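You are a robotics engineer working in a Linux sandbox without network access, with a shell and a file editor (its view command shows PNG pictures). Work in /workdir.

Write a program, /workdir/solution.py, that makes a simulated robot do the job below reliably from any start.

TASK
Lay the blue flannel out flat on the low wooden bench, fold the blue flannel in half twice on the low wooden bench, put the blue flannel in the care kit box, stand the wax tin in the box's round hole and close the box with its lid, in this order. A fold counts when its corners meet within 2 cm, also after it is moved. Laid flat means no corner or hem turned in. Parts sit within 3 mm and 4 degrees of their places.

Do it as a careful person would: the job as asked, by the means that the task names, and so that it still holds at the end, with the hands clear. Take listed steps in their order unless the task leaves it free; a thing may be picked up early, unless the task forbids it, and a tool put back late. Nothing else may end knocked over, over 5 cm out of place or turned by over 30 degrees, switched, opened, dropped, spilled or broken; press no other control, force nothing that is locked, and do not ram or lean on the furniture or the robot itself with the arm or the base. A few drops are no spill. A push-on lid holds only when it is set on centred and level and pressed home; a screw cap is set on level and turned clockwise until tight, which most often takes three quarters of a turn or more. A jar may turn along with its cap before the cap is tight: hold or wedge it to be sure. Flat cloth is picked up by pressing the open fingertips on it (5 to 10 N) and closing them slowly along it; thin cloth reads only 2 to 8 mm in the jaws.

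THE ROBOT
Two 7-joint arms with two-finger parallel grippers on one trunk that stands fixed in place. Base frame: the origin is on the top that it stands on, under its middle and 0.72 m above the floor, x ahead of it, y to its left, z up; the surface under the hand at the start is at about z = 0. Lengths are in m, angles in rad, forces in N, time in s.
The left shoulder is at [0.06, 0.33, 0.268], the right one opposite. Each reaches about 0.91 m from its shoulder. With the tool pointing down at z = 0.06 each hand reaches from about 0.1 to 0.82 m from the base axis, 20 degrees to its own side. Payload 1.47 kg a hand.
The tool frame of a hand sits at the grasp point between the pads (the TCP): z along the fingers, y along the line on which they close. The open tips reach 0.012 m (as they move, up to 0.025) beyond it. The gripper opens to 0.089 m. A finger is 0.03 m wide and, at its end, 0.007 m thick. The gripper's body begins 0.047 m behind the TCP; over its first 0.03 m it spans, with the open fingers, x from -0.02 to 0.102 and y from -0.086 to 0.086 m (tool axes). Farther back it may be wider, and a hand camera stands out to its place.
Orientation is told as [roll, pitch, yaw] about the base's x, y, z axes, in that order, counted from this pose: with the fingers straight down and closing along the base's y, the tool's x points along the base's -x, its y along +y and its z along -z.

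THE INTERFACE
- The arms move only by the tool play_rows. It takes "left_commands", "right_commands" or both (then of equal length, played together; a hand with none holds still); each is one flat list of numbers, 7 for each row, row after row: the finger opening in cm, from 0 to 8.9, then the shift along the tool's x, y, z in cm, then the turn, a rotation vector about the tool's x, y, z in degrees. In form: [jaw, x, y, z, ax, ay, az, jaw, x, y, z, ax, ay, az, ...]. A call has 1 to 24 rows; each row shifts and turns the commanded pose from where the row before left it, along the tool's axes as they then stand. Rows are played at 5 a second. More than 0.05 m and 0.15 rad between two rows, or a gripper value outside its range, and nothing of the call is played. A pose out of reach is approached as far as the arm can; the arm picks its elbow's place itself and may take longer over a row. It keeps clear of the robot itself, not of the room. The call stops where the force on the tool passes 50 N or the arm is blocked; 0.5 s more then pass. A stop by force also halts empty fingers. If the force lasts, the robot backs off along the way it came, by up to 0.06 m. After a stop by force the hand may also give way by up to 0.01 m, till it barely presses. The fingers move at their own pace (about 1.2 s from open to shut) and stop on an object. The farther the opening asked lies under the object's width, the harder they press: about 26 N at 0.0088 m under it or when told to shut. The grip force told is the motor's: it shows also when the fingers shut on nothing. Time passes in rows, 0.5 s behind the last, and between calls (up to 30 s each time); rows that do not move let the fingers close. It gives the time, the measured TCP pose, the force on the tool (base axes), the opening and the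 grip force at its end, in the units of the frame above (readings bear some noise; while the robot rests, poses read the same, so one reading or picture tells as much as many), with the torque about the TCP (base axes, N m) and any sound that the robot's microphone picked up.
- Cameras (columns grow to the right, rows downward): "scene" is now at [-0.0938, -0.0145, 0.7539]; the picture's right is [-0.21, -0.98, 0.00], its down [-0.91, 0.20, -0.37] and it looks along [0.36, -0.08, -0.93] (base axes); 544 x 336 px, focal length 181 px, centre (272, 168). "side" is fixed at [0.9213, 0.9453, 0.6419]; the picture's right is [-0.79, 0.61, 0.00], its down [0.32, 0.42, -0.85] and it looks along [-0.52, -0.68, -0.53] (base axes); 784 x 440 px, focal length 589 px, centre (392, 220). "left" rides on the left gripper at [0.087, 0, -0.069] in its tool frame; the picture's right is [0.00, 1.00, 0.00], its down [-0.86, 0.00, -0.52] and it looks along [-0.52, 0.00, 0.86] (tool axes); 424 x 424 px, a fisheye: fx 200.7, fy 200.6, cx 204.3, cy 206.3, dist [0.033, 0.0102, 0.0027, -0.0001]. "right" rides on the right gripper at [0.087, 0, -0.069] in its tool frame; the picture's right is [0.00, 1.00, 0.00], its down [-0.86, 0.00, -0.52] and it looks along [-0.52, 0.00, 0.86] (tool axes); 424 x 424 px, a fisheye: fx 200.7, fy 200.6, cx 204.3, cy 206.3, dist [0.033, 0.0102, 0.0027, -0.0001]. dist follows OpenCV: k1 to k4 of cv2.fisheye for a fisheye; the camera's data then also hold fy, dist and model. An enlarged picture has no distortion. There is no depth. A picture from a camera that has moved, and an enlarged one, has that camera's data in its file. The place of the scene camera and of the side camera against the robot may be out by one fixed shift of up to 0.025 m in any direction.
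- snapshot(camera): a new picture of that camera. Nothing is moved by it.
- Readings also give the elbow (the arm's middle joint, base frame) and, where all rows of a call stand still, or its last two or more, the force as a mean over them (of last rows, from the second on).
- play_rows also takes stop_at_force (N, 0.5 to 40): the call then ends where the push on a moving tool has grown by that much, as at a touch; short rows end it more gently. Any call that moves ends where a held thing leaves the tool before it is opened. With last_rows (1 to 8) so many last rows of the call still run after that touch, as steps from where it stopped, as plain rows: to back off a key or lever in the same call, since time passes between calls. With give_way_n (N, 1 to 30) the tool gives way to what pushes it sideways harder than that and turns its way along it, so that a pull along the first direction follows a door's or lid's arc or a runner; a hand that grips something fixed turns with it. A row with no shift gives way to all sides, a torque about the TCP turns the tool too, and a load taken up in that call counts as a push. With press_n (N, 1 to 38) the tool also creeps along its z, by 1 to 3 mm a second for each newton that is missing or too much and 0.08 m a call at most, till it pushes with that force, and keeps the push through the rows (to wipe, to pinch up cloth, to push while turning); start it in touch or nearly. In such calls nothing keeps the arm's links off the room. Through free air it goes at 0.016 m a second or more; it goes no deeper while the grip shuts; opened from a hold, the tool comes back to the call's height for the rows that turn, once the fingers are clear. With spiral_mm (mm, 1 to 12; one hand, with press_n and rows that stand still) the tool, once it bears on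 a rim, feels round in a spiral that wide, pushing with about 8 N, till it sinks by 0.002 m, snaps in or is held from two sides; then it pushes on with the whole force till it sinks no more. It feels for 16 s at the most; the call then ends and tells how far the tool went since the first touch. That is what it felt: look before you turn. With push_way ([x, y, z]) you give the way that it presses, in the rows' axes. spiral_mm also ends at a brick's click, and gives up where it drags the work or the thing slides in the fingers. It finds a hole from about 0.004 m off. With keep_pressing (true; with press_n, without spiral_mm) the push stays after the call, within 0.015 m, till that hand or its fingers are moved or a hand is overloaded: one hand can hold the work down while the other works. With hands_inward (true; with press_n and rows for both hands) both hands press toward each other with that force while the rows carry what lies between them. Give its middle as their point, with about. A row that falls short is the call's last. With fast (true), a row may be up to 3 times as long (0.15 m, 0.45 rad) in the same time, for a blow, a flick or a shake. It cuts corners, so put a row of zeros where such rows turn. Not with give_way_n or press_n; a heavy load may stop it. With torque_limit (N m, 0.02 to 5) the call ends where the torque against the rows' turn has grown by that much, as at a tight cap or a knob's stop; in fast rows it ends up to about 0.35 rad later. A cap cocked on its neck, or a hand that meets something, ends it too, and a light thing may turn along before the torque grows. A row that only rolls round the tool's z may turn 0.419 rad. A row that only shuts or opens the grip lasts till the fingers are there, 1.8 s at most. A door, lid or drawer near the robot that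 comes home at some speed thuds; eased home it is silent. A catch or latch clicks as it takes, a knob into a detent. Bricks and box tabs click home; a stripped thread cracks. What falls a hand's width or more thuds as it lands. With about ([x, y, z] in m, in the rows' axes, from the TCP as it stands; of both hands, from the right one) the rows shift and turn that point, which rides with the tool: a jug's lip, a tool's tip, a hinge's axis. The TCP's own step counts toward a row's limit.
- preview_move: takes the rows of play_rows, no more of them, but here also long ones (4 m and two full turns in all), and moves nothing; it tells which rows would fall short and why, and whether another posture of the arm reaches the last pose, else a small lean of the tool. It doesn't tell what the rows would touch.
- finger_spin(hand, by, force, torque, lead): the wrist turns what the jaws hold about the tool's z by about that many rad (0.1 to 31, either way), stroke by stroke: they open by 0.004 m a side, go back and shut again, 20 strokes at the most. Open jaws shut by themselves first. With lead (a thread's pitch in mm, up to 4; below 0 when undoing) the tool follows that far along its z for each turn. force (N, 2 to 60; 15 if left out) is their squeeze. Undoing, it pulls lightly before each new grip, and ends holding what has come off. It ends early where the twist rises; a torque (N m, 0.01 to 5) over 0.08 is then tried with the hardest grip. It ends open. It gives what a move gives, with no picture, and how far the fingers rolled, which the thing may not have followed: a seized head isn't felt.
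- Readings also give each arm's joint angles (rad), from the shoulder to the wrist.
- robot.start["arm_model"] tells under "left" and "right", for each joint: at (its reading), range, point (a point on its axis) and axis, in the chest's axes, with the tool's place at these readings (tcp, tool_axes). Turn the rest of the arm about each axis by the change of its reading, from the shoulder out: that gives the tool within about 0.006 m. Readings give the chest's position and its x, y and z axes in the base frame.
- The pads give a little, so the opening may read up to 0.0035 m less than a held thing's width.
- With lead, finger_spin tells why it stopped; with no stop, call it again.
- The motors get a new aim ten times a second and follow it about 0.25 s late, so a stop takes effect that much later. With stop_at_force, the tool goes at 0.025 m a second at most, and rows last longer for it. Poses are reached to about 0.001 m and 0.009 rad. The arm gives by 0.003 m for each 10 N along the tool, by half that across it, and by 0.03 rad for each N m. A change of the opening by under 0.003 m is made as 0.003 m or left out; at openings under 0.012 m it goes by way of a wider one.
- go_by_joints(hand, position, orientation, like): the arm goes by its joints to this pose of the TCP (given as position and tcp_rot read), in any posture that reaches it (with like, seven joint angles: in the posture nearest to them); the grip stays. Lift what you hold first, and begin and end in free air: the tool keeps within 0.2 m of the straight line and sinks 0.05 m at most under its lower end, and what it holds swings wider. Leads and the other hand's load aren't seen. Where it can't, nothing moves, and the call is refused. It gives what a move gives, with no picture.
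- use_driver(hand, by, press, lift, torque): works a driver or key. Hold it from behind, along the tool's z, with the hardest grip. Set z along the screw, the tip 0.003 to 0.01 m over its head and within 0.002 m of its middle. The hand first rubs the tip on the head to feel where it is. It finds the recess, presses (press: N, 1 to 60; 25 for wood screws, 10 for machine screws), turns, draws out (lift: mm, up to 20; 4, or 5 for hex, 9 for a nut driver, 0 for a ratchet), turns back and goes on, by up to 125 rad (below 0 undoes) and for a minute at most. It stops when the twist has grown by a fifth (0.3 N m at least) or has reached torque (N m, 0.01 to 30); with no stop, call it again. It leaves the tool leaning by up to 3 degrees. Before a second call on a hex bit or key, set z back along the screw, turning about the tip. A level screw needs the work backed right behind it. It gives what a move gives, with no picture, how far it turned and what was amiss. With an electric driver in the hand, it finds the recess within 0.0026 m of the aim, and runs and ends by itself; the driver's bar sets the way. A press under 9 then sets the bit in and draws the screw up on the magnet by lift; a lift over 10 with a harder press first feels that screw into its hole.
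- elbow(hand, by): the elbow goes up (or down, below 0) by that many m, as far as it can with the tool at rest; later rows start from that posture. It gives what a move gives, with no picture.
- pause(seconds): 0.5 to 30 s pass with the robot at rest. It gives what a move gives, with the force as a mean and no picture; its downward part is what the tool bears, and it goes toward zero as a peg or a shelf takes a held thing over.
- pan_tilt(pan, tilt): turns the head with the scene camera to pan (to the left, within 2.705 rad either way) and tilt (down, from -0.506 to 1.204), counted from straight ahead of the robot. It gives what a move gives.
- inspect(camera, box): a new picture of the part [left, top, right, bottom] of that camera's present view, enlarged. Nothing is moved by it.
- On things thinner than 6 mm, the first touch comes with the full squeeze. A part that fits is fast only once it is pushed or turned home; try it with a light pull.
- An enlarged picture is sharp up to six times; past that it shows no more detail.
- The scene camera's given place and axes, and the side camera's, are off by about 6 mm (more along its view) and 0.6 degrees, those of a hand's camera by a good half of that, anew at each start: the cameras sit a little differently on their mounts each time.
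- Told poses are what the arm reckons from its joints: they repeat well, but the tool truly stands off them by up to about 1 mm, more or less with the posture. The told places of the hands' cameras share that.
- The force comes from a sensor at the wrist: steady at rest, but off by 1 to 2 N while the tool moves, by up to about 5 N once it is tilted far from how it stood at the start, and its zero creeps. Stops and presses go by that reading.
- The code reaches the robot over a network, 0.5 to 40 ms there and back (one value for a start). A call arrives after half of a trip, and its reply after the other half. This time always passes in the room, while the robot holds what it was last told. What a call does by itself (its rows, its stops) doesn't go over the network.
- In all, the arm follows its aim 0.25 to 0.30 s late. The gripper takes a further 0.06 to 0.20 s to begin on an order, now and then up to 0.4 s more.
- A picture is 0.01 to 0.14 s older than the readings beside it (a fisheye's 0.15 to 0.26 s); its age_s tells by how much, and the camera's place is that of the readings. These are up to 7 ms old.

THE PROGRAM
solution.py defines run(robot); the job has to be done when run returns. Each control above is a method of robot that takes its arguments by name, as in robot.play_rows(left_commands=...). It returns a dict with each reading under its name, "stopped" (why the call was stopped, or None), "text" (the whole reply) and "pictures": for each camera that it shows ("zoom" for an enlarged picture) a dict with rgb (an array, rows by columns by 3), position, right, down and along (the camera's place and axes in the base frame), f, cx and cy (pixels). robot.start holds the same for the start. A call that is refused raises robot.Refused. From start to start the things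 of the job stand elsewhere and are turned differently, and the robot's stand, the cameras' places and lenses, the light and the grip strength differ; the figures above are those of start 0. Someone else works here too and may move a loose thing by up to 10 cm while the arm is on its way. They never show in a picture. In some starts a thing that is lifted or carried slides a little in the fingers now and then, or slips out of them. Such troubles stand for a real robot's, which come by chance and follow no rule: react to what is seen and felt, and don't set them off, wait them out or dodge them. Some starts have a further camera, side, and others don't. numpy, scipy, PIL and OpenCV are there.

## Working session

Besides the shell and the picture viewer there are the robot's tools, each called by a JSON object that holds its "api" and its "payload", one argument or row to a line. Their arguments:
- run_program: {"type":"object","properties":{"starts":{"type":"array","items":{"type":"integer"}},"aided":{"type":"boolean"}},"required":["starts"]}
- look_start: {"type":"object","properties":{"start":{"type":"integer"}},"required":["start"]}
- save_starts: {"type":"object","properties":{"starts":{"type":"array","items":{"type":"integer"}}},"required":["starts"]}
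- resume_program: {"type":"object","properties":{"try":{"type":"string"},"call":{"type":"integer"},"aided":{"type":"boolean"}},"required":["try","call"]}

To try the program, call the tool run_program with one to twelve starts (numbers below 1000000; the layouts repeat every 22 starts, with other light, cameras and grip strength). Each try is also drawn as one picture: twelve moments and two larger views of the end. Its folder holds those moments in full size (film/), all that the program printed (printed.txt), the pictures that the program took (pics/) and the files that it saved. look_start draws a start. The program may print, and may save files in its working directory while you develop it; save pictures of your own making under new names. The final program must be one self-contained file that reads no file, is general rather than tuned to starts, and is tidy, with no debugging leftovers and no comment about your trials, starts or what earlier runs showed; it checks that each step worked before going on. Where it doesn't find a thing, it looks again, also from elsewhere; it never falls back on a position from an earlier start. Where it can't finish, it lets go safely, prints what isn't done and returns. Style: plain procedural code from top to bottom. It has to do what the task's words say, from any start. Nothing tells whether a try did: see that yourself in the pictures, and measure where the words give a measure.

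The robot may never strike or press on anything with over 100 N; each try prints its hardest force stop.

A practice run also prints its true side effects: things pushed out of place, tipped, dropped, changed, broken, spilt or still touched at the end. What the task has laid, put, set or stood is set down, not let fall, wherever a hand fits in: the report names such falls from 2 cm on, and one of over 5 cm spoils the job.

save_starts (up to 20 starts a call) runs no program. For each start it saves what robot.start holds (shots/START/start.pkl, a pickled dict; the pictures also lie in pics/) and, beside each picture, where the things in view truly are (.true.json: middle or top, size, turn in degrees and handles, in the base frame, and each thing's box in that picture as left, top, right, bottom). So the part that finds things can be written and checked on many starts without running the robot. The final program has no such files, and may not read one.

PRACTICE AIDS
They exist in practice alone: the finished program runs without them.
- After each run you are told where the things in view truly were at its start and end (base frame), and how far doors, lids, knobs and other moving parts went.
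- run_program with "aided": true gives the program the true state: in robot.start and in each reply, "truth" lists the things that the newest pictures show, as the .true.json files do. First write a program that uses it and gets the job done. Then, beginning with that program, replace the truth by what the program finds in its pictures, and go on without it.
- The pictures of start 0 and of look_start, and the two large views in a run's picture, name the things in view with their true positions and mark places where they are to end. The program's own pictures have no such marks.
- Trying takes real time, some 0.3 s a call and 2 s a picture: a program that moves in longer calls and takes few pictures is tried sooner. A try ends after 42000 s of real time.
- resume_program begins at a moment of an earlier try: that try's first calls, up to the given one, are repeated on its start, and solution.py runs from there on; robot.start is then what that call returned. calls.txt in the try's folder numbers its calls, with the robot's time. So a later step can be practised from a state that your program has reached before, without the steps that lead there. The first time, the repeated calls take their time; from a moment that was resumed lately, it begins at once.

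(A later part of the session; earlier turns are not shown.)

```bash
cd /workdir && cat src/find.py src/plan.py && cat src/clothvis.py
```

```text
# ---------------------------------------------------------------- looking for things

SWEEPS = ([(0.69, 0.27), (0.47, 0.05), (0.25, -0.17)], [(0.3, 0.45), (0.55, -0.05), (0.22, 0.02)])
MIDDLE = np.array([0.45, 0.05])


def sweep(k):
    """Pictures of the whole bench, from high up."""
    TAG[0] = "sweep"
    return [look_down(xy, 0.42, -2.4, ahead=0.04) for xy in SWEEPS[k % 2]]


def guess(name, pics, centre, half):
    """A thing's place in these pictures, or None. The lid may lie on the bench, on the box or against it."""
    rough, fit, heights = {"box": (rough_box, fit_box, [RIM]), "lid": (rough_lid, fit_lid, [LID_TOP, LID_SEATED, 0.03]),
                           "tin": (rough_tin, fit_rings, [TIN_TOP, TIN_TOP + 0.01])}[name]
    best, most = None, -1.0
    for z in heights:
        place = rough(pics, centre, half, z)
        if place is not None:
            place, share = fit(pics, place)
            best, most = (place, share) if share > most else (best, most)
        if most > 0.7:
            break
    return best, most


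def search(name, pics=None):
    """The rough place of a thing, wherever on the bench it is."""
    for k in range(4):
        pics = pics or sweep(k)
        if name == "flannel":
            views = [view for view in (cloth_view(pic, pic["position"], 0.45) for pic in pics) if view]
            place = max(views, key=lambda view: view["area"] * (1 + view["whole"]))["centre"] if views else None
        else:
            place = guess(name, pics, MIDDLE, 0.55)[0]
        if place is not None:
            return place
        pics = None
    raise Trouble("the %s is nowhere to be seen" % name)


def locate(name, yaw=None):
    """Measures the box, the lid or the tin from above; returns that picture."""
    for k in range(5):
        TAG[0] = name
        pic = look_down(AT[name], 0.22 if name == "tin" else 0.33, yaw, aside=(0, 0, 0.03, -0.03, 0)[k])
        place, share = guess(name, [pic], AT[name], 0.3)
        if place is None or (k == 2 and share < 0.4):
            AT[name] = search(name)
            continue
        if name == "tin":
            check(name, place, share)
            TAG[0] = "tin zoom"
            place, share = fit_rings([enlarged(pic, np.c_[rectangle(place, 0, (0.11, 0.11)), np.full(4, place[3])])], place)
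        moved, AT[name] = np.linalg.norm(place[:2] - AT[name][:2]), place
        check(name, place, share)
        if moved < 0.03 and share > (0.5 if k < 3 else 0.25):
            return pic
    raise Trouble("could not measure the " + name)


def margin_round(outline, margin):
    out = outline - outline.mean(0)
    return np.c_[outline + margin * out / np.linalg.norm(out, axis=1)[:, None], np.zeros(len(out))]


def see_flannel(height):
    """A view of the whole flannel from above, from an enlarged picture if that shows it whole."""
    for _ in range(5):
        TAG[0] = "flannel"
        z = 0.012 if "box" in AT and point_gaps(AT["flannel"], footprint("box")) < 0 else 0.002
        view = cloth_view(look_down(AT["flannel"], height), AT["flannel"], z=z)
        if view is None:
            AT["flannel"] = search("flannel")
            continue
        AT["flannel"] = (view["outline"].min(0) + view["outline"].max(0)) / 2
        if view["whole"]:
            TAG[0] = "zoom"
            close = cloth_view(enlarged(view["pic"], margin_round(view["outline"], 0.02)), AT["flannel"], z=z)
            return close if close and close["whole"] else view
        height = min(height + 0.06, 0.45)
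    raise Trouble("could not see the whole flannel")


def circle(hand, outline, enlarge=True):
    """Plain and enlarged pictures of what lies within an outline, from up to four sides."""
    centre, radius = cv2.minEnclosingCircle(outline.astype(np.float32))
    centre, height = np.array(centre), np.clip(2 * radius + 0.05, 0.28, 0.4)
    turns = angle_of(centre - SHOULDER[hand]) - 1.0 - 0.95 * np.arange(4)
    plain, close = [], []
    for yaw, ahead, aside, higher in zip(turns, (0.07, 0.04, 0.03, 0.08), (0.06, -0.06, 0.06, -0.06), (0.04, 0, 0, 0.04)):
        p = look_pose(hand, centre, height + higher, yaw, ahead, aside)
        if holds(other(hand)) and route_gap([(hand, p)]) < 0.015:
            continue
        TAG[0] = "survey"
        plain.append(look_from(hand, p))
        TAG[0] = "close"
        if enlarge:
            close.append(enlarged(plain[-1], margin_round(outline, 0.02)))
    if not MOUNT[hand].any():
        calibrate(hand, ROBOT["bench pictures"] + plain, centre)
        ROBOT["bench pictures"] += plain
    return plain, close


def corners_around(hand, outline):
    """The likely corners of the flannel within an outline, and the flannel's own outline."""
    plain, close = ([view for view in (cloth_view(pic, outline.mean(0), 0.32) for pic in pics) if view] for pics in circle(hand, outline))
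    if not plain:
        raise Trouble("the flannel is not where it was")
    corners = likely_corners(close)
    note_corners(corners)
    return corners, max(plain, key=lambda view: view["area"] * (1 + view["whole"]))["outline"]


def find_things(pics):
    for name in ("box", "lid", "tin"):
        AT[name] = search(name, pics)
        check(name, AT[name], 1)


def survey():
    """Finds all four things, and how the left camera sits on its hand."""
    pics = sweep(0)
    learn_bench(pics)
    ROBOT["bench pictures"] = list(pics)
    AT["flannel"] = search("flannel", pics)
    for k in range(3):
        circle("left", rectangle(AT["flannel"] + 0.1 * np.sign(k) * heading(2.5 * k), 0, (0.2, 0.2)), enlarge=False)
        if MOUNT["left"].any():
            return find_things(pics)
    raise Trouble("could not find how the camera sits on the hand")

# ---------------------------------------------------------------- where to work

def rectangle(centre, yaw, size):
    """Corners, counter-clockwise."""
    a, b = heading(yaw) * size[0] / 2, left_of(heading(yaw)) * size[1] / 2
    return np.asarray(centre)[..., None, :2] + np.stack([a + b, b - a, -a - b, a - b], -2)


def outside(shape, other):
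    """How far the points of other lie beyond the best-parting edge of a convex, counter-clockwise shape."""
    edges = np.roll(shape, -1, -2) - shape
    edges = edges / np.linalg.norm(edges, axis=-1, keepdims=True)
    return cross(other[..., None, :, :] - shape[..., :, None, :], edges[..., :, None, :]).min(-1).max(-1)


def inside(shape, other):
    """How far all points of other lie within a convex, counter-clockwise shape."""
    edges = np.roll(shape, -1, 0) - shape
    return (cross(edges[:, None], other[..., None, :, :] - shape[:, None]) / np.linalg.norm(edges, axis=1)[:, None]).min((-2, -1))


def shapes_gap(a, b):
    return np.maximum(outside(a, b), outside(b, a))


def footprint(name):
    return rectangle(AT[name], AT[name][2], BOX)


def things():
    """The outlines of all that stands on the bench but the flannel."""
    return [footprint("box"), footprint("lid"), rectangle(AT["tin"], 0, (2 * TIN_RADIUS,) * 2), rectangle((0, 0), 0, (0.18, 0.12)),
            *(rectangle(SHOULDER[hand], 0, (0.13, 0.13)) for hand in HANDS)]


def clearance(shapes):
    """How far convex shapes stay from the things on the bench, and inside the part of it that those things mark out."""
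    bench = cv2.convexHull(np.vstack(things()).astype(np.float32))[:, 0].astype(float)
    return np.min([0.02 + inside(bench, shapes)] + [shapes_gap(shapes, thing) for thing in things()], 0)


def finger_room(p):
    """The gap between the fingers of a hand that stands on the bench and the things on it."""
    return min(shapes_gap(rectangle(p, p[3], (0.03, p[6] + 0.02)), thing) for thing in things())


def point_gaps(points, shape):
    """How far each point lies outside a convex, counter-clockwise shape."""
    return outside(shape, points[..., None, :])


def places(yaws):
    """A grid of places in front of the robot, each with all these directions."""
    x, y, yaw = (g.ravel() for g in np.meshgrid(np.arange(0.24, 0.56, 0.01), np.arange(-0.3, 0.31, 0.01), yaws))
    return np.stack([x, y], 1), heading(yaw)


def work_place(trailing):
    """Where to lay the flannel: its middle and the direction from the right hand to the left. trailing is +1 where the
    flannel is to lie to the left of that direction, else -1."""
    centre, along = places(np.radians(np.arange(0, 181, 7.5)))
    across = along * SIDE / 2
    ahead = left_of(across)
    front, rear = (1.3, 1.0) if trailing > 0 else (1.0, 1.3)
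    room = clearance(centre[:, None] + np.stack([across + front * ahead, front * ahead - across, -across - rear * ahead, across - rear * ahead], 1))
    back = trailing * ahead
    arms = np.min([pair_room(centre + 0.9 * across + k * back, centre - 0.9 * across + k * back) for k in (1.5, -0.9)], 0)
    for hand, sign in zip(HANDS, (1, -1)):
        arms = np.minimum(arms, 0.665 - np.linalg.norm(centre + 0.9 * sign * across + 1.5 * back - SHOULDER[hand], axis=1))
    best = (np.minimum(room, arms + 0.015) + 0.1 * np.minimum(arms, 0.05) + 0.1 * np.minimum(room, 0.05)).argmax()
    log("work place", centre[best], along[best], "room", room[best], "arms", arms[best])
    return centre[best], along[best]


def drag_end(hand, anchor, start):
    """Where a hand can drag the flannel to, away from the anchor, so that it trails over free bench within the other hand's reach."""
    way = heading(np.radians(np.arange(0, 360, 5)))
    end, tail, side = anchor + 0.37 * way, anchor + 0.1 * way, 0.07 * left_of(way)
    room = clearance(np.stack([end + side, tail + side, tail - side, end - side], 1))
    arms = pair_room(end, tail) if hand == "left" else pair_room(tail, end)
    best = (np.minimum(np.minimum(room, arms), 0.03) - 0.05 * np.linalg.norm(end - start, axis=1)).argmax()
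    log("drag end", hand, anchor, end[best], room[best], arms[best])
    return end[best]


def spun(vectors, turn):
    vectors = np.asarray(vectors)
    return vectors[..., :1] * heading(turn) + vectors[..., 1:] * left_of(heading(turn))


def arm_room(paths, period):
    """The room for both arms and wrists along paths, given by stop and by choice. The hands may be turned by whole periods."""
    rooms = [pair_room(*(paths[hand][..., :2] + 0.3 * toward_of(paths[hand]) for hand in HANDS)).min(0)]
    for hand, path in paths.items():
        turns = wrist_turn(hand, path)
        rooms.append(0.12 * (2.85 - np.ptp(turns, axis=0) / 2 - np.abs(wrap((turns.max(0) + turns.min(0)) / 2, period))))
    return np.min(rooms, 0)


def side_by_side(ends, across):
    """The grips for the second fold, at the two long edges of the doubled flannel. The hands turn their cameras away from
    each other and lean outward, so that the pads' outer corners bear on the edges."""
    return {hand: pose(ends[hand] - 0.017 * sign * across, 0.012, angle_of(-sign * across), 0.045, 0.25 * sign * across) for hand, sign in zip(HANDS, (1, -1))}


def second_room(middle, across):
    """The room for the grips of the second fold; across leads from the right hand to the left."""
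    grips = side_by_side({"left": middle + SIDE / 4 * across, "right": middle - SIDE / 4 * across}, across)
    return arm_room({hand: grip[None] for hand, grip in grips.items()}, 2 * np.pi)


def before_second(middle, way):
    """How well a first fold that lies here suits the second, which is to face the box."""
    aside = way @ left_of(way_into_box()[1])
    return np.minimum(np.maximum(second_room(middle, way), second_room(middle, -way)), 0.025) + 0.03 * np.abs(aside) - 0.0025 * aside


def way_into_box():
    """The middle of the felt, and the way to it over the box's near wall."""
    forward = heading(AT["box"][2])
    return AT["box"][:2] - 0.035 * left_of(forward), forward * np.sign(forward @ AT["box"][:2])


def before_box(middle, way):
    """How well a second fold that lies here suits being drawn into the box by its crease."""
    felt, forward = way_into_box()
    return 0.15 * np.minimum(((felt - 0.17 * forward - middle) * way).sum(-1), 0.08) + 0.015 * way @ forward


def crease_ahead(grips):
    """How far ahead of the middle of a fold the fingertips lay it down: the gathered ridge lies down beyond them."""
    return SIDE / 4 + 0.0145 - (grips["left"][6] + grips["right"][6]) / 4


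def landing_place(grips, landing, outlook):
    """Where to lay a fold down: its middle, the way from there to its crease, and how far the hands turn meanwhile."""
    pivot, across = (grips["left"][:2] + grips["right"][:2]) / 2, grips["left"][:2] - grips["right"][:2]
    turns = angle_of(across) + np.radians(np.arange(-67.5, 68, 7.5))
    middle, way = places(np.r_[turns - np.pi / 2, turns + np.pi / 2])
    turn, length = wrap(angle_of(left_of(way)) - angle_of(across), np.pi), np.linalg.norm(across) + 0.03
    paths = {hand: np.array([np.broadcast_to(grip, (len(turn), 7))] + [
        pose(middle + (crease_ahead(grips) - behind) * way + spun(grip[:2] - pivot, turn), z, grip[3] + turn, 0, spun(toward_of(grip), turn) + tip * way)
        for behind, z, tip in (landing[0], (-0.03, 0.01, landing[-1][2]))]) for hand, grip in grips.items()}
    rooms = np.array([clearance(rectangle(middle - 0.01 * way, angle_of(way), (0.2, length))),
                      shapes_gap(rectangle(middle + 0.1 * way, angle_of(way), (0.14, length)), footprint("box")),
                      arm_room(paths, 2 * np.pi if length < 0.2 else np.pi)])
    best = (2 * np.minimum(rooms.min(0), 0.02) + 0.1 * np.minimum(rooms, 0.06).sum(0) + outlook(middle, way, turn) - 0.003 * np.abs(turn)).argmax()
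    log("landing", middle[best], "way %.0f turn %.0f" % (np.degrees(angle_of(way[best])), np.degrees(turn[best])), rooms[:, best], outlook(middle[best], way[best], turn[best]).round(3))
    return middle[best], way[best], turn[best]

# ---------------------------------------------------------------- seeing the flannel

def tints(image):
    """Logarithms of green to red and of blue to green: colour, whatever the brightness."""
    image = cv2.GaussianBlur(image, (0, 0), 0.8) + 3
    return np.log(image[..., 1] / image[..., 0]), np.log(image[..., 2] / image[..., 1])


def cloth_mask(image, valid, least_blue):
    """The flannel in a top view: the bluish patch that holds the most plain blue."""
    green, blue = tints(image)
    core = valid & (blue > 0.03) & (green + blue > 0.15) & (image[..., 2] > 25)
    loose = (valid & (blue > least_blue) & (green + blue > -0.12)).astype(np.uint8)
    count, labels = cv2.connectedComponents(cv2.morphologyEx(loose, cv2.MORPH_OPEN, np.ones((2, 2))) & loose, connectivity=4)
    votes = np.bincount(labels[core], minlength=count)
    votes[0] = 0
    if votes.max() < 300:
        return np.zeros_like(loose)
    mask = cv2.dilate((labels == votes.argmax()).astype(np.uint8), np.ones((3, 3))) & loose
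    outlines = cv2.findContours(mask, cv2.RETR_EXTERNAL, cv2.CHAIN_APPROX_NONE)[0]
    return cv2.drawContours(np.zeros_like(mask), [max(outlines, key=cv2.contourArea)], -1, 1, cv2.FILLED)


def outline_of(mask, points):
    """The outline of a mask in the base frame, counter-clockwise, a point every millimetre."""
    cells = max(cv2.findContours(mask, cv2.RETR_EXTERNAL, cv2.CHAIN_APPROX_NONE)[0], key=len)[:, 0]
    line = gaussian_filter1d(points[cells[:, 1], cells[:, 0], :2], 1.0, axis=0, mode="wrap")
    if cross(line, np.roll(line, -1, 0)).sum() < 0:
        line = line[::-1]
    line = np.vstack([line, line[:1]])
    run = np.r_[0, np.cumsum(np.linalg.norm(np.diff(line, axis=0), axis=1))]
    at = np.arange(0, run[-1], 0.001)
    return np.stack([np.interp(at, run, line[:, 0]), np.interp(at, run, line[:, 1])], 1)


def cross(a, b):
    return a[..., 0] * b[..., 1] - a[..., 1] * b[..., 0]


def unit(v):
    return np.asarray(v, float) / (np.linalg.norm(v) + 1e-12)


def fit_line(points):
    """Middle, direction (from the first point to the last) and scatter of a run of points."""
    middle = points.mean(0)
    _, spread, axes = np.linalg.svd(points - middle, full_matrices=False)
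    return middle, axes[0] * np.sign(axes[0] @ (points[-1] - points[0])), spread[1] / np.sqrt(len(points))


def meet(p, d, q, e):
    return p + d * cross(q - p, e) / (cross(d, e) + 1e-12)


def cloth_view(pic, centre, half=0.3, z=0.002):
    """What one picture shows of the flannel, or None."""
    image, valid, points = top_view(pic, centre, half, z)
    least_blue = -0.13
    if "box" in AT:
        least_blue = np.where(point_gaps(points[..., :2], footprint("box")) < 0.004, 0.06, least_blue)
    mask = cloth_mask(image, valid, least_blue)
    if mask.sum() < 3000:
        return None
    outline = outline_of(mask, points)
    cells = np.round((outline - points[0, 0, :2]) / 0.001).astype(int).clip(0, len(mask) - 1)
    rim = cv2.erode(valid.astype(np.uint8), np.ones((7, 7)), borderValue=0)[cells[:, 0], cells[:, 1]] == 0
    return {"pic": pic, "eye": frame(pic)[0], "mask": mask, "points": points, "outline": outline, "rim": rim,
            "whole": not rim.any(), "area": mask.sum() * 1e-6, "centre": points[mask > 0][:, :2].mean(0)}


def straight_run(line, k, way):
    """The outline as it leaves its point k one way: a place on it, its direction, and for how many millimetres it is straight."""
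    middle, direction, _ = fit_line(line[(k + way * np.arange(3, 17)) % len(line)])
    for length in range(20, 64, 4):
        longer = fit_line(line[(k + way * np.arange(3, length + 1)) % len(line)])
        if longer[2] > 0.0006 + 4e-6 * length:
            return middle, direction, length - 4
        if length <= 32:
            middle, direction, _ = longer
    return middle, direction, 60


def tips_of(view):
    """The pointed places of the outline, each with the two hems that leave it, counter-clockwise first."""
    line = view["outline"]
    back, ahead = line - np.roll(line, 9, 0), np.roll(line, -9, 0) - line
    turn = np.arctan2(cross(back, ahead), (back * ahead).sum(1))
    tips = []
    for k in np.flatnonzero((turn > 0.65) & (turn == maximum_filter1d(turn, 17, mode="wrap")) & ~view["rim"]):
        (p, d, run_d), (q, e, run_e) = straight_run(line, k, 1), straight_run(line, k, -1)
        point, angle = meet(p, d, q, e), np.degrees(np.arccos(np.clip(d @ e, -1, 1)))
        blunt = np.linalg.norm(point - line[k])
        doubt = max(angle - 95, 0) / 25 + 600 * min(blunt, 0.01) - min(run_d, run_e) / 60
        tips.append({"point": point if blunt < 0.008 else line[k], "hems": np.array([d, e]), "runs": (run_d, run_e), "doubt": doubt, "eye": view["eye"]})
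    return tips


def crossing(eyes, points):
    """Where the rays from these eyes through these points of the bench meet, and by how much they miss each other."""
    ways = np.c_[points, np.full(len(points), 0.002)] - eyes
    ways /= np.linalg.norm(ways, axis=1)[:, None]
    across = np.eye(3) - ways[:, :, None] * ways[:, None]
    point = np.linalg.solve(across.sum(0) + np.diag([0, 0, 1e-4]), np.einsum("kij,kj->i", across, eyes))
    return point, np.linalg.norm(np.einsum("kij,kj->ki", across, point - eyes), axis=1).max()


def likely_corners(views):
    """The tips that several views show, the least doubtful first: a true corner lies on the bench, square and with straight
    hems, and the end of a fold doesn't."""
    groups = []
    for tip in sorted((tip for view in views for tip in tips_of(view)), key=lambda tip: tip["doubt"]):
        for group in groups:
            if (np.linalg.norm(group[0]["point"] - tip["point"]) < 0.014 and unit(group[0]["hems"].sum(0)) @ unit(tip["hems"].sum(0)) > 0.7
                    and not any(np.allclose(known["eye"], tip["eye"]) for known in group)):
                group.append(tip)
                break
        else:
            groups.append([tip])
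    corners = []
    for group in (group for group in groups if len(group) > 1):
        every = {key: np.array([tip[key] for tip in group]) for key in group[0]}
        point, miss = crossing(every["eye"], every["point"])
        doubt = np.median(every["doubt"]) + 250 * np.clip(point[2], 0.002, 0.014) + 500 * miss + len(views) - len(group) - 1
        corners.append({"point": point[:2], "hems": np.array([unit(hem) for hem in np.median(every["hems"], 0)]),
                        "runs": np.median(every["runs"], 0), "doubt": doubt})
    return sorted(corners, key=lambda corner: corner["doubt"])


def neighbours(corners, outline):
    """Pairs of corners that one hem may join, the likeliest first; each corner's side tells which of its hems that is."""
    line = gaussian_filter1d(outline, 4.0, axis=0, mode="wrap")
    at = [np.linalg.norm(line - corner["point"], axis=1).argmin() for corner in corners]
    pairs = []
    for (a, start), (b, end) in permutations(zip(corners, at), 2):
        count, chord = (end - start) % len(line), b["point"] - a["point"]
        path = np.vstack([a["point"], np.roll(line, -start, 0)[:count + 1], b["point"]])
        length, apart = np.linalg.norm(np.diff(path, axis=0), axis=1).sum(), np.linalg.norm(chord)
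        straight = ramp(apart, 0.22, 0.27) * ramp(np.abs(cross(unit(chord), path - a["point"])).max(), 0.035, 0.015)
        passed = sum(max(3.5 - corner["doubt"], 0) for corner, k in zip(corners, at) if 15 < (k - start) % len(line) < count - 15)
        misfit = max(length - 0.305, 0) * 60 + max(0.22 - length, 0) * 30 + max(apart - 0.3, 0) * 200
        pairs.append((a["doubt"] + b["doubt"] + misfit + passed - 3 * straight, dict(a, side=0), dict(b, side=1)))
    return sorted(pairs, key=lambda pair: pair[0])


def frame_of(view):
    """The corners of the smallest rectangle round the outline, counter-clockwise."""
    rough = cv2.boxPoints(cv2.minAreaRect((view["outline"] * 1000).astype(np.float32))).astype(float) / 1000
    return rough if cross(rough[1] - rough[0], rough[2] - rough[1]) > 0 else rough[::-1]


def corners_of(view):
    """The four tips of a flannel that lies squarely, counter-clockwise."""
    line, rough, corners = view["outline"], frame_of(view), []
    for k in range(4):
        way = unit(unit(rough[k] - rough[k - 1]) + unit(rough[k] - rough[k - 3]))
        far = line @ way
        tip = line[far > far.max() - 0.002].mean(0)
        corners.append(tip + way * (far.max() + 0.0013 - tip @ way))
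    return np.array(corners)


def bluntness(view):
    """How far the outline stays, at its worst corner, from where the two edges next to that corner would meet."""
    line, rough, gaps = view["outline"], frame_of(view), []
    for k in range(4):
        ways = [unit(rough[k - 3] - rough[k]), unit(rough[k - 1] - rough[k])]
        edges = []
        for way, inward in (ways, ways[::-1]):
            along, inside = (line - rough[k]) @ way, (line - rough[k]) @ inward
            near = (along > 0.018) & (along < 0.07) & (inside < np.minimum(0.8 * along, 0.035))
            edges += fit_line(line[near])[:2] if near.sum() > 15 else (rough[k], way)
        gaps.append(np.linalg.norm(line - meet(*edges), axis=1).min())
    return max(gaps)


def side_lengths(corners):
    return np.linalg.norm(np.roll(corners, -1, 0) - corners, axis=1)


def squarely(view):
    """Whether the outline has four corners and not much besides."""
    return bluntness(view) < 0.012 and inside(corners_of(view), view["outline"]) > -0.032


def folds_shown(view):
    """How many neat folds the outline tells of: 0 where the flannel lies flat, None where it is neither flat nor neatly folded."""
    sides, share, gap = np.sort(side_lengths(corners_of(view))), view["area"] / SIDE**2, bluntness(view)
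    short, long = np.sort(side_lengths(frame_of(view))[:2])
    log("shape", "share %.3f" % share, sides, "rect %.3f %.3f gap %.4f" % (short, long, gap))
    if share > 0.965 and sides[0] > 0.2845 and gap < 0.008:
        return 0
    if 0.47 < share and short < 0.157 and 0.29 < sides[2] and long < 0.31 and gap < 0.01:
        return 1
    if 0.235 < share and long < 0.161 and gap < 0.016:
        return 2
    return None
```

```bash
cd /workdir && cat src/rigidact.py && diff src_046/clothact.py src/clothact.py; cat st.sh
```

```text
# ---------------------------------------------------------------- handling the tin and the lid

def grasp(grip, least, most):
    """Comes down on a thing, shuts the left hand on it and checks its width."""
    must(move({"left": changed(grip, z=grip[2] + 0.03)}))
    must(move({"left": grip}, step=0.01, stop_at_force=8))
    must(move({"left": changed(grip, jaw=0)}, rest=2))
    note_bite(["left"])
    if not least < width("left") < most:
        raise Trouble("the fingers missed")


def carry(name, path, **options):
    """Moves what the left hand holds; should it slip out, it is looked for where the hand then was."""
    stopped = move({"left": path}, **options)
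    AT[name][:3] = measured("left")[[0, 1, 3]]
    must(stopped)


def seat(goal):
    """Lowers what the left hand holds to the goal, feeling for the way in if it meets an edge. Returns how far it stays above."""
    must(move({"left": changed(goal, z=goal[2] + 0.014)}, step=0.02, rest=1))
    move({"left": changed(goal, z=goal[2] - 0.004)}, step=0.002, stop_at_force=4)
    STAT.append("touch%.1f" % (1000 * (measured("left")[2] - goal[2])))
    if measured("left")[2] > goal[2] + 0.002:
        play({"left": [measured("left")] * 3}, press_n=8, spiral_mm=5)
        STAT.append("spiral%.1f" % (1000 * (measured("left")[2] - goal[2])))
    return measured("left")[2] - goal[2]


def release():
    p = changed(measured("left"), jaw=width("left") + 0.022)
    must(move({"left": p}, rest=2))
    must(move({"left": leaned("left", changed(p, z=max(p[2] + 0.05, 0.1), toward=(0, 0)))}, step=0.02))


def height_at(xy, about, yaw, press=0, rub=0.0):
    """Presses on a top with the shut fingertips and tells how high it is. One that is too high is rubbed round, so that it drops in."""
    p = leaned("left", pose(xy, about, yaw, 0))
    travel({"left": changed(p, z=about + 0.06)})
    must(move({"left": changed(p, z=about + 0.016)}, step=0.01, jaw_step=0.02, rest=1))
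    move({"left": changed(p, z=about - 0.008)}, step=0.002, stop_at_force=3)
    top = measured("left")[2]
    STAT.append("top%.1f" % (1000 * top))
    if press and (top > about + 0.0015 or not rub):
        turns = np.arange(0, 7.1, np.pi / 4) if rub else np.zeros(4)
        play({"left": [changed(p, xy=xy + by, z=top) for by in [0, 0, *(rub * heading(turns)), 0, 0]]}, press_n=press)
        top = min(top, measured("left")[2] + 0.0003 * press)
        STAT.append("pressed%.1f" % (1000 * top))
    must(move({"left": changed(p, z=about + 0.06, jaw=0.02)}, step=0.02))
    return top


def tin_turn(end_yaw):
    """The hand's yaw at the tin: with the camera away from the mast and the fingers clear of the box."""
    tin, box = AT["tin"][:2], footprint("box")
    if point_gaps(tin, box) < 0:
        return end_yaw
    wanted = end_yaw + wrap(angle_of(-tin) - end_yaw) * (point_gaps(tin, box) > 0.1)
    yaws = within_turn("left", tin, wanted + np.radians(np.arange(-90, 91, 10)))
    return yaws[(np.minimum(shapes_gap(rectangle(tin, yaws, (0.03, 0.125)), box), 0.012) - 0.001 * np.abs(yaws - wanted)).argmax()]


def place_tin():
    """Tells whether the tin stands in the hole; if not, carries it there, low over the bench."""
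    end_yaw = best_turn("left", pose(AT["box"], 0.1, AT["box"][2] + np.pi / 2, 0), 2 * np.pi)[3]
    locate("box", end_yaw)
    hole, outward = placed(AT["box"], HOLE), left_of(heading(AT["box"][2]))
    end_yaw += wrap(angle_of(outward) - end_yaw)
    locate("tin", tin_turn(end_yaw))
    tin, top, yaw = AT["tin"][:2].copy(), TIN_TOP, tin_turn(end_yaw)
    gap = point_gaps(tin, footprint("box"))
    boxed = gap < 0
    if boxed:
        top = height_at(tin, TIN_TOP + FLOOR, end_yaw, 4 * (np.linalg.norm(tin - hole[:2]) < 0.008), 0.005)
        STAT.append("tin off%.1f" % (1000 * np.linalg.norm(tin - hole[:2])))
        if top < TIN_TOP + FLOOR + 0.0015 and np.linalg.norm(tin - hole[:2]) < 0.012:
            return True
    grip = pose(tin, top - 0.014 - 0.005 * (not boxed), yaw, 0.078)
    must(move({"left": changed(grip, z=0.08)}))
    grasp(grip, 0.046, 0.056)
    ready = pose(hole[:2] + 0.087 * outward, 0.03, end_yaw, 0)
    if boxed:
        path = [changed(grip, z=0.07, jaw=0), changed(ready, z=0.07)]
    else:
        clear = tin + unit(tin - AT["box"][:2]) * 1.5 * max(0.07 - gap, 0)
        along = heading(AT["box"][2]) * np.clip((clear - ready[:2]) @ heading(AT["box"][2]), -0.19, 0.19)
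        path = [changed(grip, z=0.03, jaw=0), changed(grip, xy=clear, z=0.03, jaw=0), changed(ready, xy=ready[:2] + along)]
    carry("tin", path + [ready], step=0.03, rest=1)
    TAG[0] = "tin held"
    pic, hand = picture("left"), measured("left")
    held, plain = fit_rings([pic], np.r_[hand[:2], 0, hand[2] + top - grip[2]], lifts=np.arange(-0.008, 0.005, 0.002))
    hole, plainer = fit_rings([pic], np.r_[hole[:2], 0, INSERT], (HOLE_RADIUS,))
    foot = held[3] - TIN_TOP - hand[2]
    STAT.append("held x%.1f z%.1f s%.2f/%.2f" % ((held[:2] - hand[:2]) @ outward * 1000, foot * 1000, plain, plainer))
    if min(plain, plainer) < 0.5 or np.linalg.norm(held[:2] - hand[:2]) > 0.0055:
        raise Trouble("the tin has slid in the fingers")
    goal = leaned("left", pose(hole[:2] + hand[:2] - held[:2], FLOOR - foot, hand[3], 0))
    carry("tin", [changed(p, z=RIM + 0.005 - foot) for p in (ready, goal)], step=0.035)
    seat(goal)
    release()
    return False


def lid_turns():
    """The hand's yaws at the lid and at the box, with the lid's short side along the hand's x."""
    options = []
    for k, m in product(range(-4, 3), range(-4, 3)):
        path = [pose(AT["lid"], 0.1, AT["lid"][2] + k * np.pi, 0), pose(AT["box"], 0.1, AT["box"][2] + m * np.pi, 0)]
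        options.append((10 * min(wrist_room("left", path), 0.9) - abs(path[1][3] - path[0][3]), path[0][3], path[1][3]))
    return max(options)[1:]


def see_lid():
    """Measures the lid from two places, with its height and its tilt. Returns the hand's yaw at the lid."""
    pic = locate("lid", lid_turns()[0])
    TAG[0] = "lid close"
    yaw = lid_turns()[0]
    near = look_from("left", leaned("left", pose(AT["lid"], AT["lid"][3] + 0.11, yaw, OPEN)))
    lid, share = fit_lid([pic, near], AT["lid"], np.eye(6))
    check("lid", lid, share)
    if share < 0.5:
        raise Trouble("the lid is not where it was")
    AT["lid"] = lid
    return lid_turns()[0]


def place_lid():
    """Tells whether the lid sits on the box; if not, sets it on, or else down in front of the box for a new start."""
    if point_gaps(AT["lid"][:2], footprint("box")) > 0.05:
        locate("box", lid_turns()[1])
    yaw, lid = see_lid(), AT["lid"].copy()
    end_yaw, on_bench = lid_turns()[1], lid[3] < LID_TOP + 0.005
    STAT.append("lid z%.1f t%.1f" % (1000 * lid[3], np.degrees(np.hypot(*lid[4:]))))
    if abs(lid[3] - LID_SEATED) < 0.008 and np.hypot(*lid[4:]) < 0.05:
        spot = lid[:2] + 0.04 * unit(SHOULDER["left"] - lid[:2])
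        if height_at(spot, LID_SEATED, angle_of(lid[:2] - spot) - np.pi / 2, 12) < LID_SEATED + 0.0018:
            return True
    grip = leaned("left", pose(placed(lid, [0, 0, 0.005]), max(lid[3], LID_TOP) + 0.005 if not on_bench else LID_TOP + 0.005, yaw, 0.06))
    must(move({"left": changed(grip, z=grip[2] + 0.06)}))
    grasp(grip, 0.012, 0.028)
    toward = heading(AT["box"][2]) * np.sign(heading(AT["box"][2]) @ AT["box"][:2])
    ready = pose(AT["box"][:2] - 0.27 * toward, 0.035, end_yaw, 0)
    goal = leaned("left", pose(AT["box"], LID_SEATED + 0.005, end_yaw, 0))
    if on_bench:
        carry("lid", [changed(grip, z=0.035, jaw=0), ready], step=0.025, turn=0.08, rest=1)
        TAG[0] = "lid held"
        pic, hand = picture("left"), measured("left")
        held, share = fit_lid([pic], np.r_[hand[:2], hand[3], hand[2] - 0.005, 0, 0], np.vstack([np.r_[heading(hand[3]), 0, 0, 0, 0], np.eye(6)[2:5]]),
                              (0.007, 0.002))
        check("lid", held, share)
        off = held[:2] - hand[:2]
        STAT.append("held x%.1f z%.1f a%.1f s%.2f" % (off @ heading(hand[3]) * 1000, (held[3] - hand[2] + 0.005) * 1000, np.degrees(held[2] - hand[3]), share))
        if share < 0.75 or held[3] < hand[2] - 0.009 or np.linalg.norm(off) > 0.005:
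            raise Trouble("the lid has slid in the fingers")
        goal = changed(goal, xy=goal[:2] - off, yaw=end_yaw - held[2] + hand[3])
        carry("lid", [changed(ready, z=0.09), changed(goal, z=0.09)], step=0.03)
        if seat(goal) < 0.0035:
            AT["lid"] = np.r_[AT["box"][:3], LID_SEATED, 0, 0]
            release()
            return False
    carry("lid", [changed(measured("left"), z=0.095), changed(ready, z=0.095), ready], step=0.025)
    AT["lid"][3:] = LID_TOP, 0, 0
    free_hands()
    return False


def persist(step, what):
    """Repeats a step till it finds its work done."""
    for _ in range(V["tries"]):
        try:
            if step():
                return
        except Trouble as trouble:
            note_trouble(trouble)
            free_hands()
    raise Trouble(what)
26c26
< def levelled(grips, press):
---
> def levelled(grips):
27a28
>     come_down({hand: with_opening(grip, grip[6]) for hand, grip in grips.items()})
30c31
<         play({hand: [with_opening(grip, grip[6])] * 4 for hand, grip in grips.items()}, press_n=press)
---
>         play({hand: [with_opening(grip, grip[6])] * 4 for hand, grip in grips.items()}, press_n=7)
36a38,41
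> def shutting(grip):
>     return [with_opening(grip, jaw) for jaw in (*np.linspace(grip[6], 0.013, 4), 0)]
> 
> 
39,40c44
<     come_down({hand: with_opening(grip, grip[6]) for hand, grip in grips.items()})
<     squeeze({hand: [with_opening(grip, jaw) for jaw in (*np.linspace(grip[6], 0.013, 4), 0)] for hand, grip in levelled(grips, 7).items()}, press)
---
>     squeeze({hand: shutting(grip) for hand, grip in levelled(grips).items()}, press)
43,51c47,56
< def skim(hand, grip):
<     """Gathers the top layer alone, with a short bite and no more push than it takes."""
<     press = 3.5
<     for last in (False, False, False, True):
<         come_down({hand: grip})
<         play({hand: [grip] * 3}, press_n=press)
<         STAT.append("skim p%.1f z%.1f" % (press, 1000 * measured(hand)[2]))
<         squeeze({hand: [changed(measured(hand), jaw=jaw) for jaw in (*np.linspace(grip[6], 0.013, 4), 0)]}, press)
<         if 0.0016 < width(hand) < (0.012 if last else 0.00305):
---
> def skim(grips, most):
>     """Gathers the top of the flannel alone, with no more push than it takes. A hand that gets too little tries again a
>     little farther in, one that gets too much tries clear of the ridge that it has made."""
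>     for thickest in (most, most, most, 0.012):
>         STAT.append("skim")
>         gather(grips, 4.5)
>         ways = {hand: left_of(heading(grip[3])) for hand, grip in grips.items()}
>         grips = {hand: changed(grip, xy=grip[:2] + ways[hand] * np.copysign(0.023 if width(hand) > most else 0.005, ways[hand] @ (AT["flannel"] - grip[:2])))
>                  for hand, grip in grips.items() if not 0.00195 < width(hand) < thickest}
>         if not grips:
53,55c58
<         thick = width(hand) > 0.003
<         let_go([hand], grip[6], press)
<         press = max(1.5, press + (-1 if thick else 2))
---
>         let_go(grips, 0.035)
328c331
<             grip = leaned(hand, pose(end, 0.005, yaw, 0.03, -lean * heading(yaw)))
---
>             grip = leaned(hand, pose(end, 0.005, yaw, 0.035, -lean * heading(yaw)))
350,351c353
<             for hand, path in plan["paths"].items():
<                 skim(hand, path[1])
---
>             skim({hand: path[1] for hand, path in plan["paths"].items()}, 0.0052 if len(AT.get("creases", [])) == 2 else 0.0033)
368c370
<     skim("left", grip)
---
>     skim({"left": grip}, 0.0033)
466,471c468,471
< def fold(grips, take, thick, tip, bias, outlook, creases):
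<     """Takes the flannel on the line of the fold, lifts it till both halves hang, and lays them down together with the
<     hands tipped forward. The lower half goes round the outside of the bend and needs more length, so the grips lie a bias
<     toward the upper. creases: the ways that the creases face which the flannel has already."""
<     opening = (grips["left"][6] + grips["right"][6]) / 2
<     hang = (SIDE - opening) / 2
---
> def fold_plan(grips, thick, tip, outlook):
>     """The hands' paths for a fold: they take the flannel on the line of the fold, lift it till both halves hang, and lay
>     them down together, tipped forward. The half that faces along the way comes to lie underneath."""
>     hang = (SIDE - grips["left"][6]) / 2
474d473
<     grips = {hand: changed(grip, xy=grip[:2] - bias * spun(way, -turn)) for hand, grip in grips.items()}
477,478c476,477
<         within_reach(hand, tipped(carried(grip, pivot, crease + 0.035 * way, turn), way, share * landing[-1][2])) for hand, grip in grips.items())), 0)
<     STAT.append("way%.0f turn%.0f tip%.2f" % (np.degrees(angle_of(way)), np.degrees(turn), share * landing[-1][2]))
---
>         within_reach(hand, tipped(carried(grip, pivot, crease + 0.035 * way, turn), way, share * tip)) for hand, grip in grips.items())), 0)
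>     STAT.append("way%.0f turn%.0f tip%.2f" % (np.degrees(angle_of(way)), np.degrees(turn), share * tip))
480c479
<         down = [tipped(changed(carried(grip, pivot, crease - behind * way, turn), z=z, jaw=0), way, share * tip) for behind, z, tip in landing]
---
>         down = [tipped(changed(carried(grip, pivot, crease - behind * way, turn), z=z, jaw=0), way, share * angle) for behind, z, angle in landing]
482,483c481
<         path = np.array([top, carried(top, pivot, (pivot + crease - landing[0][0] * way) / 2, turn / 2)] + down)
<         paths[hand] = np.vstack([grip, path])
---
>         paths[hand] = np.array([grip, top, carried(top, pivot, (pivot + crease - landing[0][0] * way) / 2, turn / 2)] + down)
487a486,491
>     return {"paths": paths, "pivot": pivot, "middle": middle, "way": way, "turn": turn}
> 
> 
> def fold(plan, take, creases):
>     """creases: the ways that the creases face which the flannel has already."""
>     paths = plan["paths"]
491,494c495,498
<         inward = unit(pivot - path[0, :2])
<         path[:, :2] += spun(inward * ((measured(hand) - path[0])[:2] @ inward + V["slack"]), path[:, 3] - path[0, 3])
<     spy("fold pinched", np.r_[pivot, 0.02], 0.17)
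<     AT["flannel"], AT["creases"] = middle, [spun(known, turn) for known in creases] + [way]
---
>         inward = unit(plan["pivot"] - path[0, :2])
>         path[:, :2] += spun(inward * ((measured(hand) - path[0])[:2] @ inward - 0.0005), path[:, 3] - path[0, 3])
>     spy("fold pinched", np.r_[plan["pivot"], 0.02], 0.17)
>     AT["flannel"], AT["creases"] = plan["middle"], [spun(known, plan["turn"]) for known in creases] + [plan["way"]]
497d500
<     spy("fold top", np.mean([path[3][:3] for path in paths.values()], 0) - [0, 0, 0.08], 0.2)
499,500c502,503
<     spy("fold landed", np.r_[middle, 0.01], 0.18)
<     leave_crease(HANDS, way, opening / 2 + 0.013, 0.006, 0.036)
---
>     spy("fold landed", np.r_[plan["middle"], 0.01], 0.18)
>     leave_crease(HANDS, plan["way"], 0.0355, 0.006, 0.036)
512,515c515,539
<     """Gathers both layers; a bite that is too thin holds only one, and one that is too thick is wedged and won't hold."""
<     for least in (0.0032, 0.0026):
<         STAT.append("\n   g%.0f" % (1000 * grips[hem_hand][6]))
<         gather(grips, 14)
---
>     """Gathers both layers. At the hems the lower one would stay behind, so the upper is first slid inward; then the hand
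>     rolls outward, and the corners of its pads bear on the bared edge of the lower one."""
>     crease_hand, inward = other(hem_hand), heading(grips[hem_hand][3])
>     for least in (0.0033, 0.0033, 0.0026):
>         STAT.append("\n   d%.0f r%.2f" % (1000 * V["drag"], V["roll"]))
>         level = levelled({**grips, hem_hand: changed(grips[hem_hand], xy=grips[hem_hand][:2] - V["drag"] * inward, z=0.008, toward=(0, 0))})
>         start, holding = (changed(level[hand], z=measured(hand)[2]) for hand in (hem_hand, crease_hand))
>         note_view(hem_hand, "landed")
>         slid = changed(start, xy=grips[hem_hand][:2])
>         play({hem_hand: [start] * 2 + list(np.linspace(start, slid, 6)), crease_hand: [holding] * 8}, press_n=V["light"])
>         note_view(hem_hand, "slid")
>         rolled = changed(tipped(slid, -inward, V["roll"]), z=slid[2] + 0.015 * V["roll"] - 0.001)
>         play({hem_hand: list(np.linspace(slid, rolled, 4)), crease_hand: [holding] * 4}, press_n=V["light"])
>         note_view(hem_hand, "rolled")
>         rolled, holding = changed(rolled, z=measured(hem_hand)[2] + 0.001), changed(holding, z=measured(crease_hand)[2] + 0.001)
>         if V["twice"]:
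>             squeeze({hem_hand: shutting(rolled)}, 7)
>             note_view(hem_hand, "scored")
>             play({hem_hand: [rolled if k else changed(rolled, jaw=0) for k in range(3)]}, press_n=5)
>             play({hem_hand: list(np.linspace(rolled, slid, 4)) + list(np.linspace(slid, start, 5))}, press_n=V["light"])
>             note_view(hem_hand, "back")
>             squeeze({hem_hand: shutting(changed(start, z=start[2] + 0.001)), crease_hand: shutting(holding)}, 11)
>             must(move({hem_hand: changed(tipped(measured(hem_hand), -inward, V["roll"]), z=0.01)}))
>         else:
>             squeeze({hem_hand: shutting(rolled), crease_hand: shutting(holding)}, 8)
517c541
<         if least < width(hem_hand) < 0.009 and 0.0018 < width(other(hem_hand)) < 0.009:
---
>         if least < width(hem_hand) < 0.009 and 0.0018 < width(crease_hand) < 0.009:
519d542
<         grips = {hand: changed(grip, jaw=grip[6] + 0.006 * (width(hand) < least) - 0.01 * (width(hand) > 0.009)) for hand, grip in grips.items()}
526c549
<     corners = corners_of(view)
---
>     corners, held = corners_of(view), AT.get("hem", np.zeros(2))
528c551
<     curled = np.clip(SIDE + 0.0015 - side_lengths(corners), 0, 0.01) * (sides @ AT.get("hem", np.zeros(2)))
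---
>     curled = np.clip(SIDE + 0.0015 - side_lengths(corners), 0, 0.01) * (sides @ held)
535,536c558,560
<     fold(grips, take_single, 0.0015, 0.35, V["bias1"],
<          lambda middle, way, turn: before_second(middle, way) - 0.06 * (spun(way, -turn) @ AT.get("hem", np.zeros(2)) > 0.5), [])
---
>     plan = fold_plan(grips, 0.0015, 0.35, lambda middle, way, turn: before_second(middle, way) - 0.015 * (spun(way, -turn) @ held > 0.5))
>     if spun(plan["way"], -plan["turn"]) @ held > 0.5: STAT.append("UNDER")
>     fold(plan, take_single, [])
539,540c563,564
< def edge_toward(view, out, shift=0):
<     """The middle of the side of the folded flannel that faces about this way, on its very edge, and the side's normal."""
---
> def edge_toward(view, out):
>     """The middle of the side of the flannel that faces about this way, on its very edge, and the side's normal."""
544c568
<     mid, out = corners[k] + sides[k] / 2 + shift, -left_of(unit(sides[k]))
---
>     mid, out = corners[k] + sides[k] / 2, -left_of(unit(sides[k]))
555c579
<     grips = {hem_hand: pose(hem - 0.01 * across, 0.008, angle_of(-across), V["g"]),
---
>     grips = {hem_hand: pose(hem - (V["in"] + 0.015 * np.cos(V["roll"])) * across, 0.012, angle_of(-across), 0.045, V["roll"] * across),
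557c581,582
<     fold(grips, lambda grips: take_double(grips, hem_hand), 0.0034, V["tip"], V["bias2"], lambda middle, way, turn: before_box(middle, way), AT["creases"][:1])
---
>     plan = fold_plan(grips, 0.0034, 0.55, lambda middle, way, turn: before_box(middle, way))
>     fold(plan, lambda grips: take_double(grips, hem_hand), AT["creases"][:1])
613c638
<     while ROBOT["clock"] < V["limit"] + 30 * expected:
---
>     while ROBOT["clock"] < V["limit"] + 50 * expected * (not dressed):
619c644
<             shown = folds_shown(view, len(stroked) > 2)
---
>             shown = folds_shown(view)
#!/bin/bash
# usage: st.sh NNN [width]
for d in $(ls -d runs/$1_start* | sort -t t -k3 -n); do echo "== ${d#*_}"; sed -n '/STAT/,$p' $d/log.txt | grep -v '^ *$' | grep -v STAT | sed 's/sNone/s-/; s/!! the flannel would not lie as it should/LIMIT/; s/drag0 / /g; s/pair//g' | cut -c1-${2:-230}; done
```

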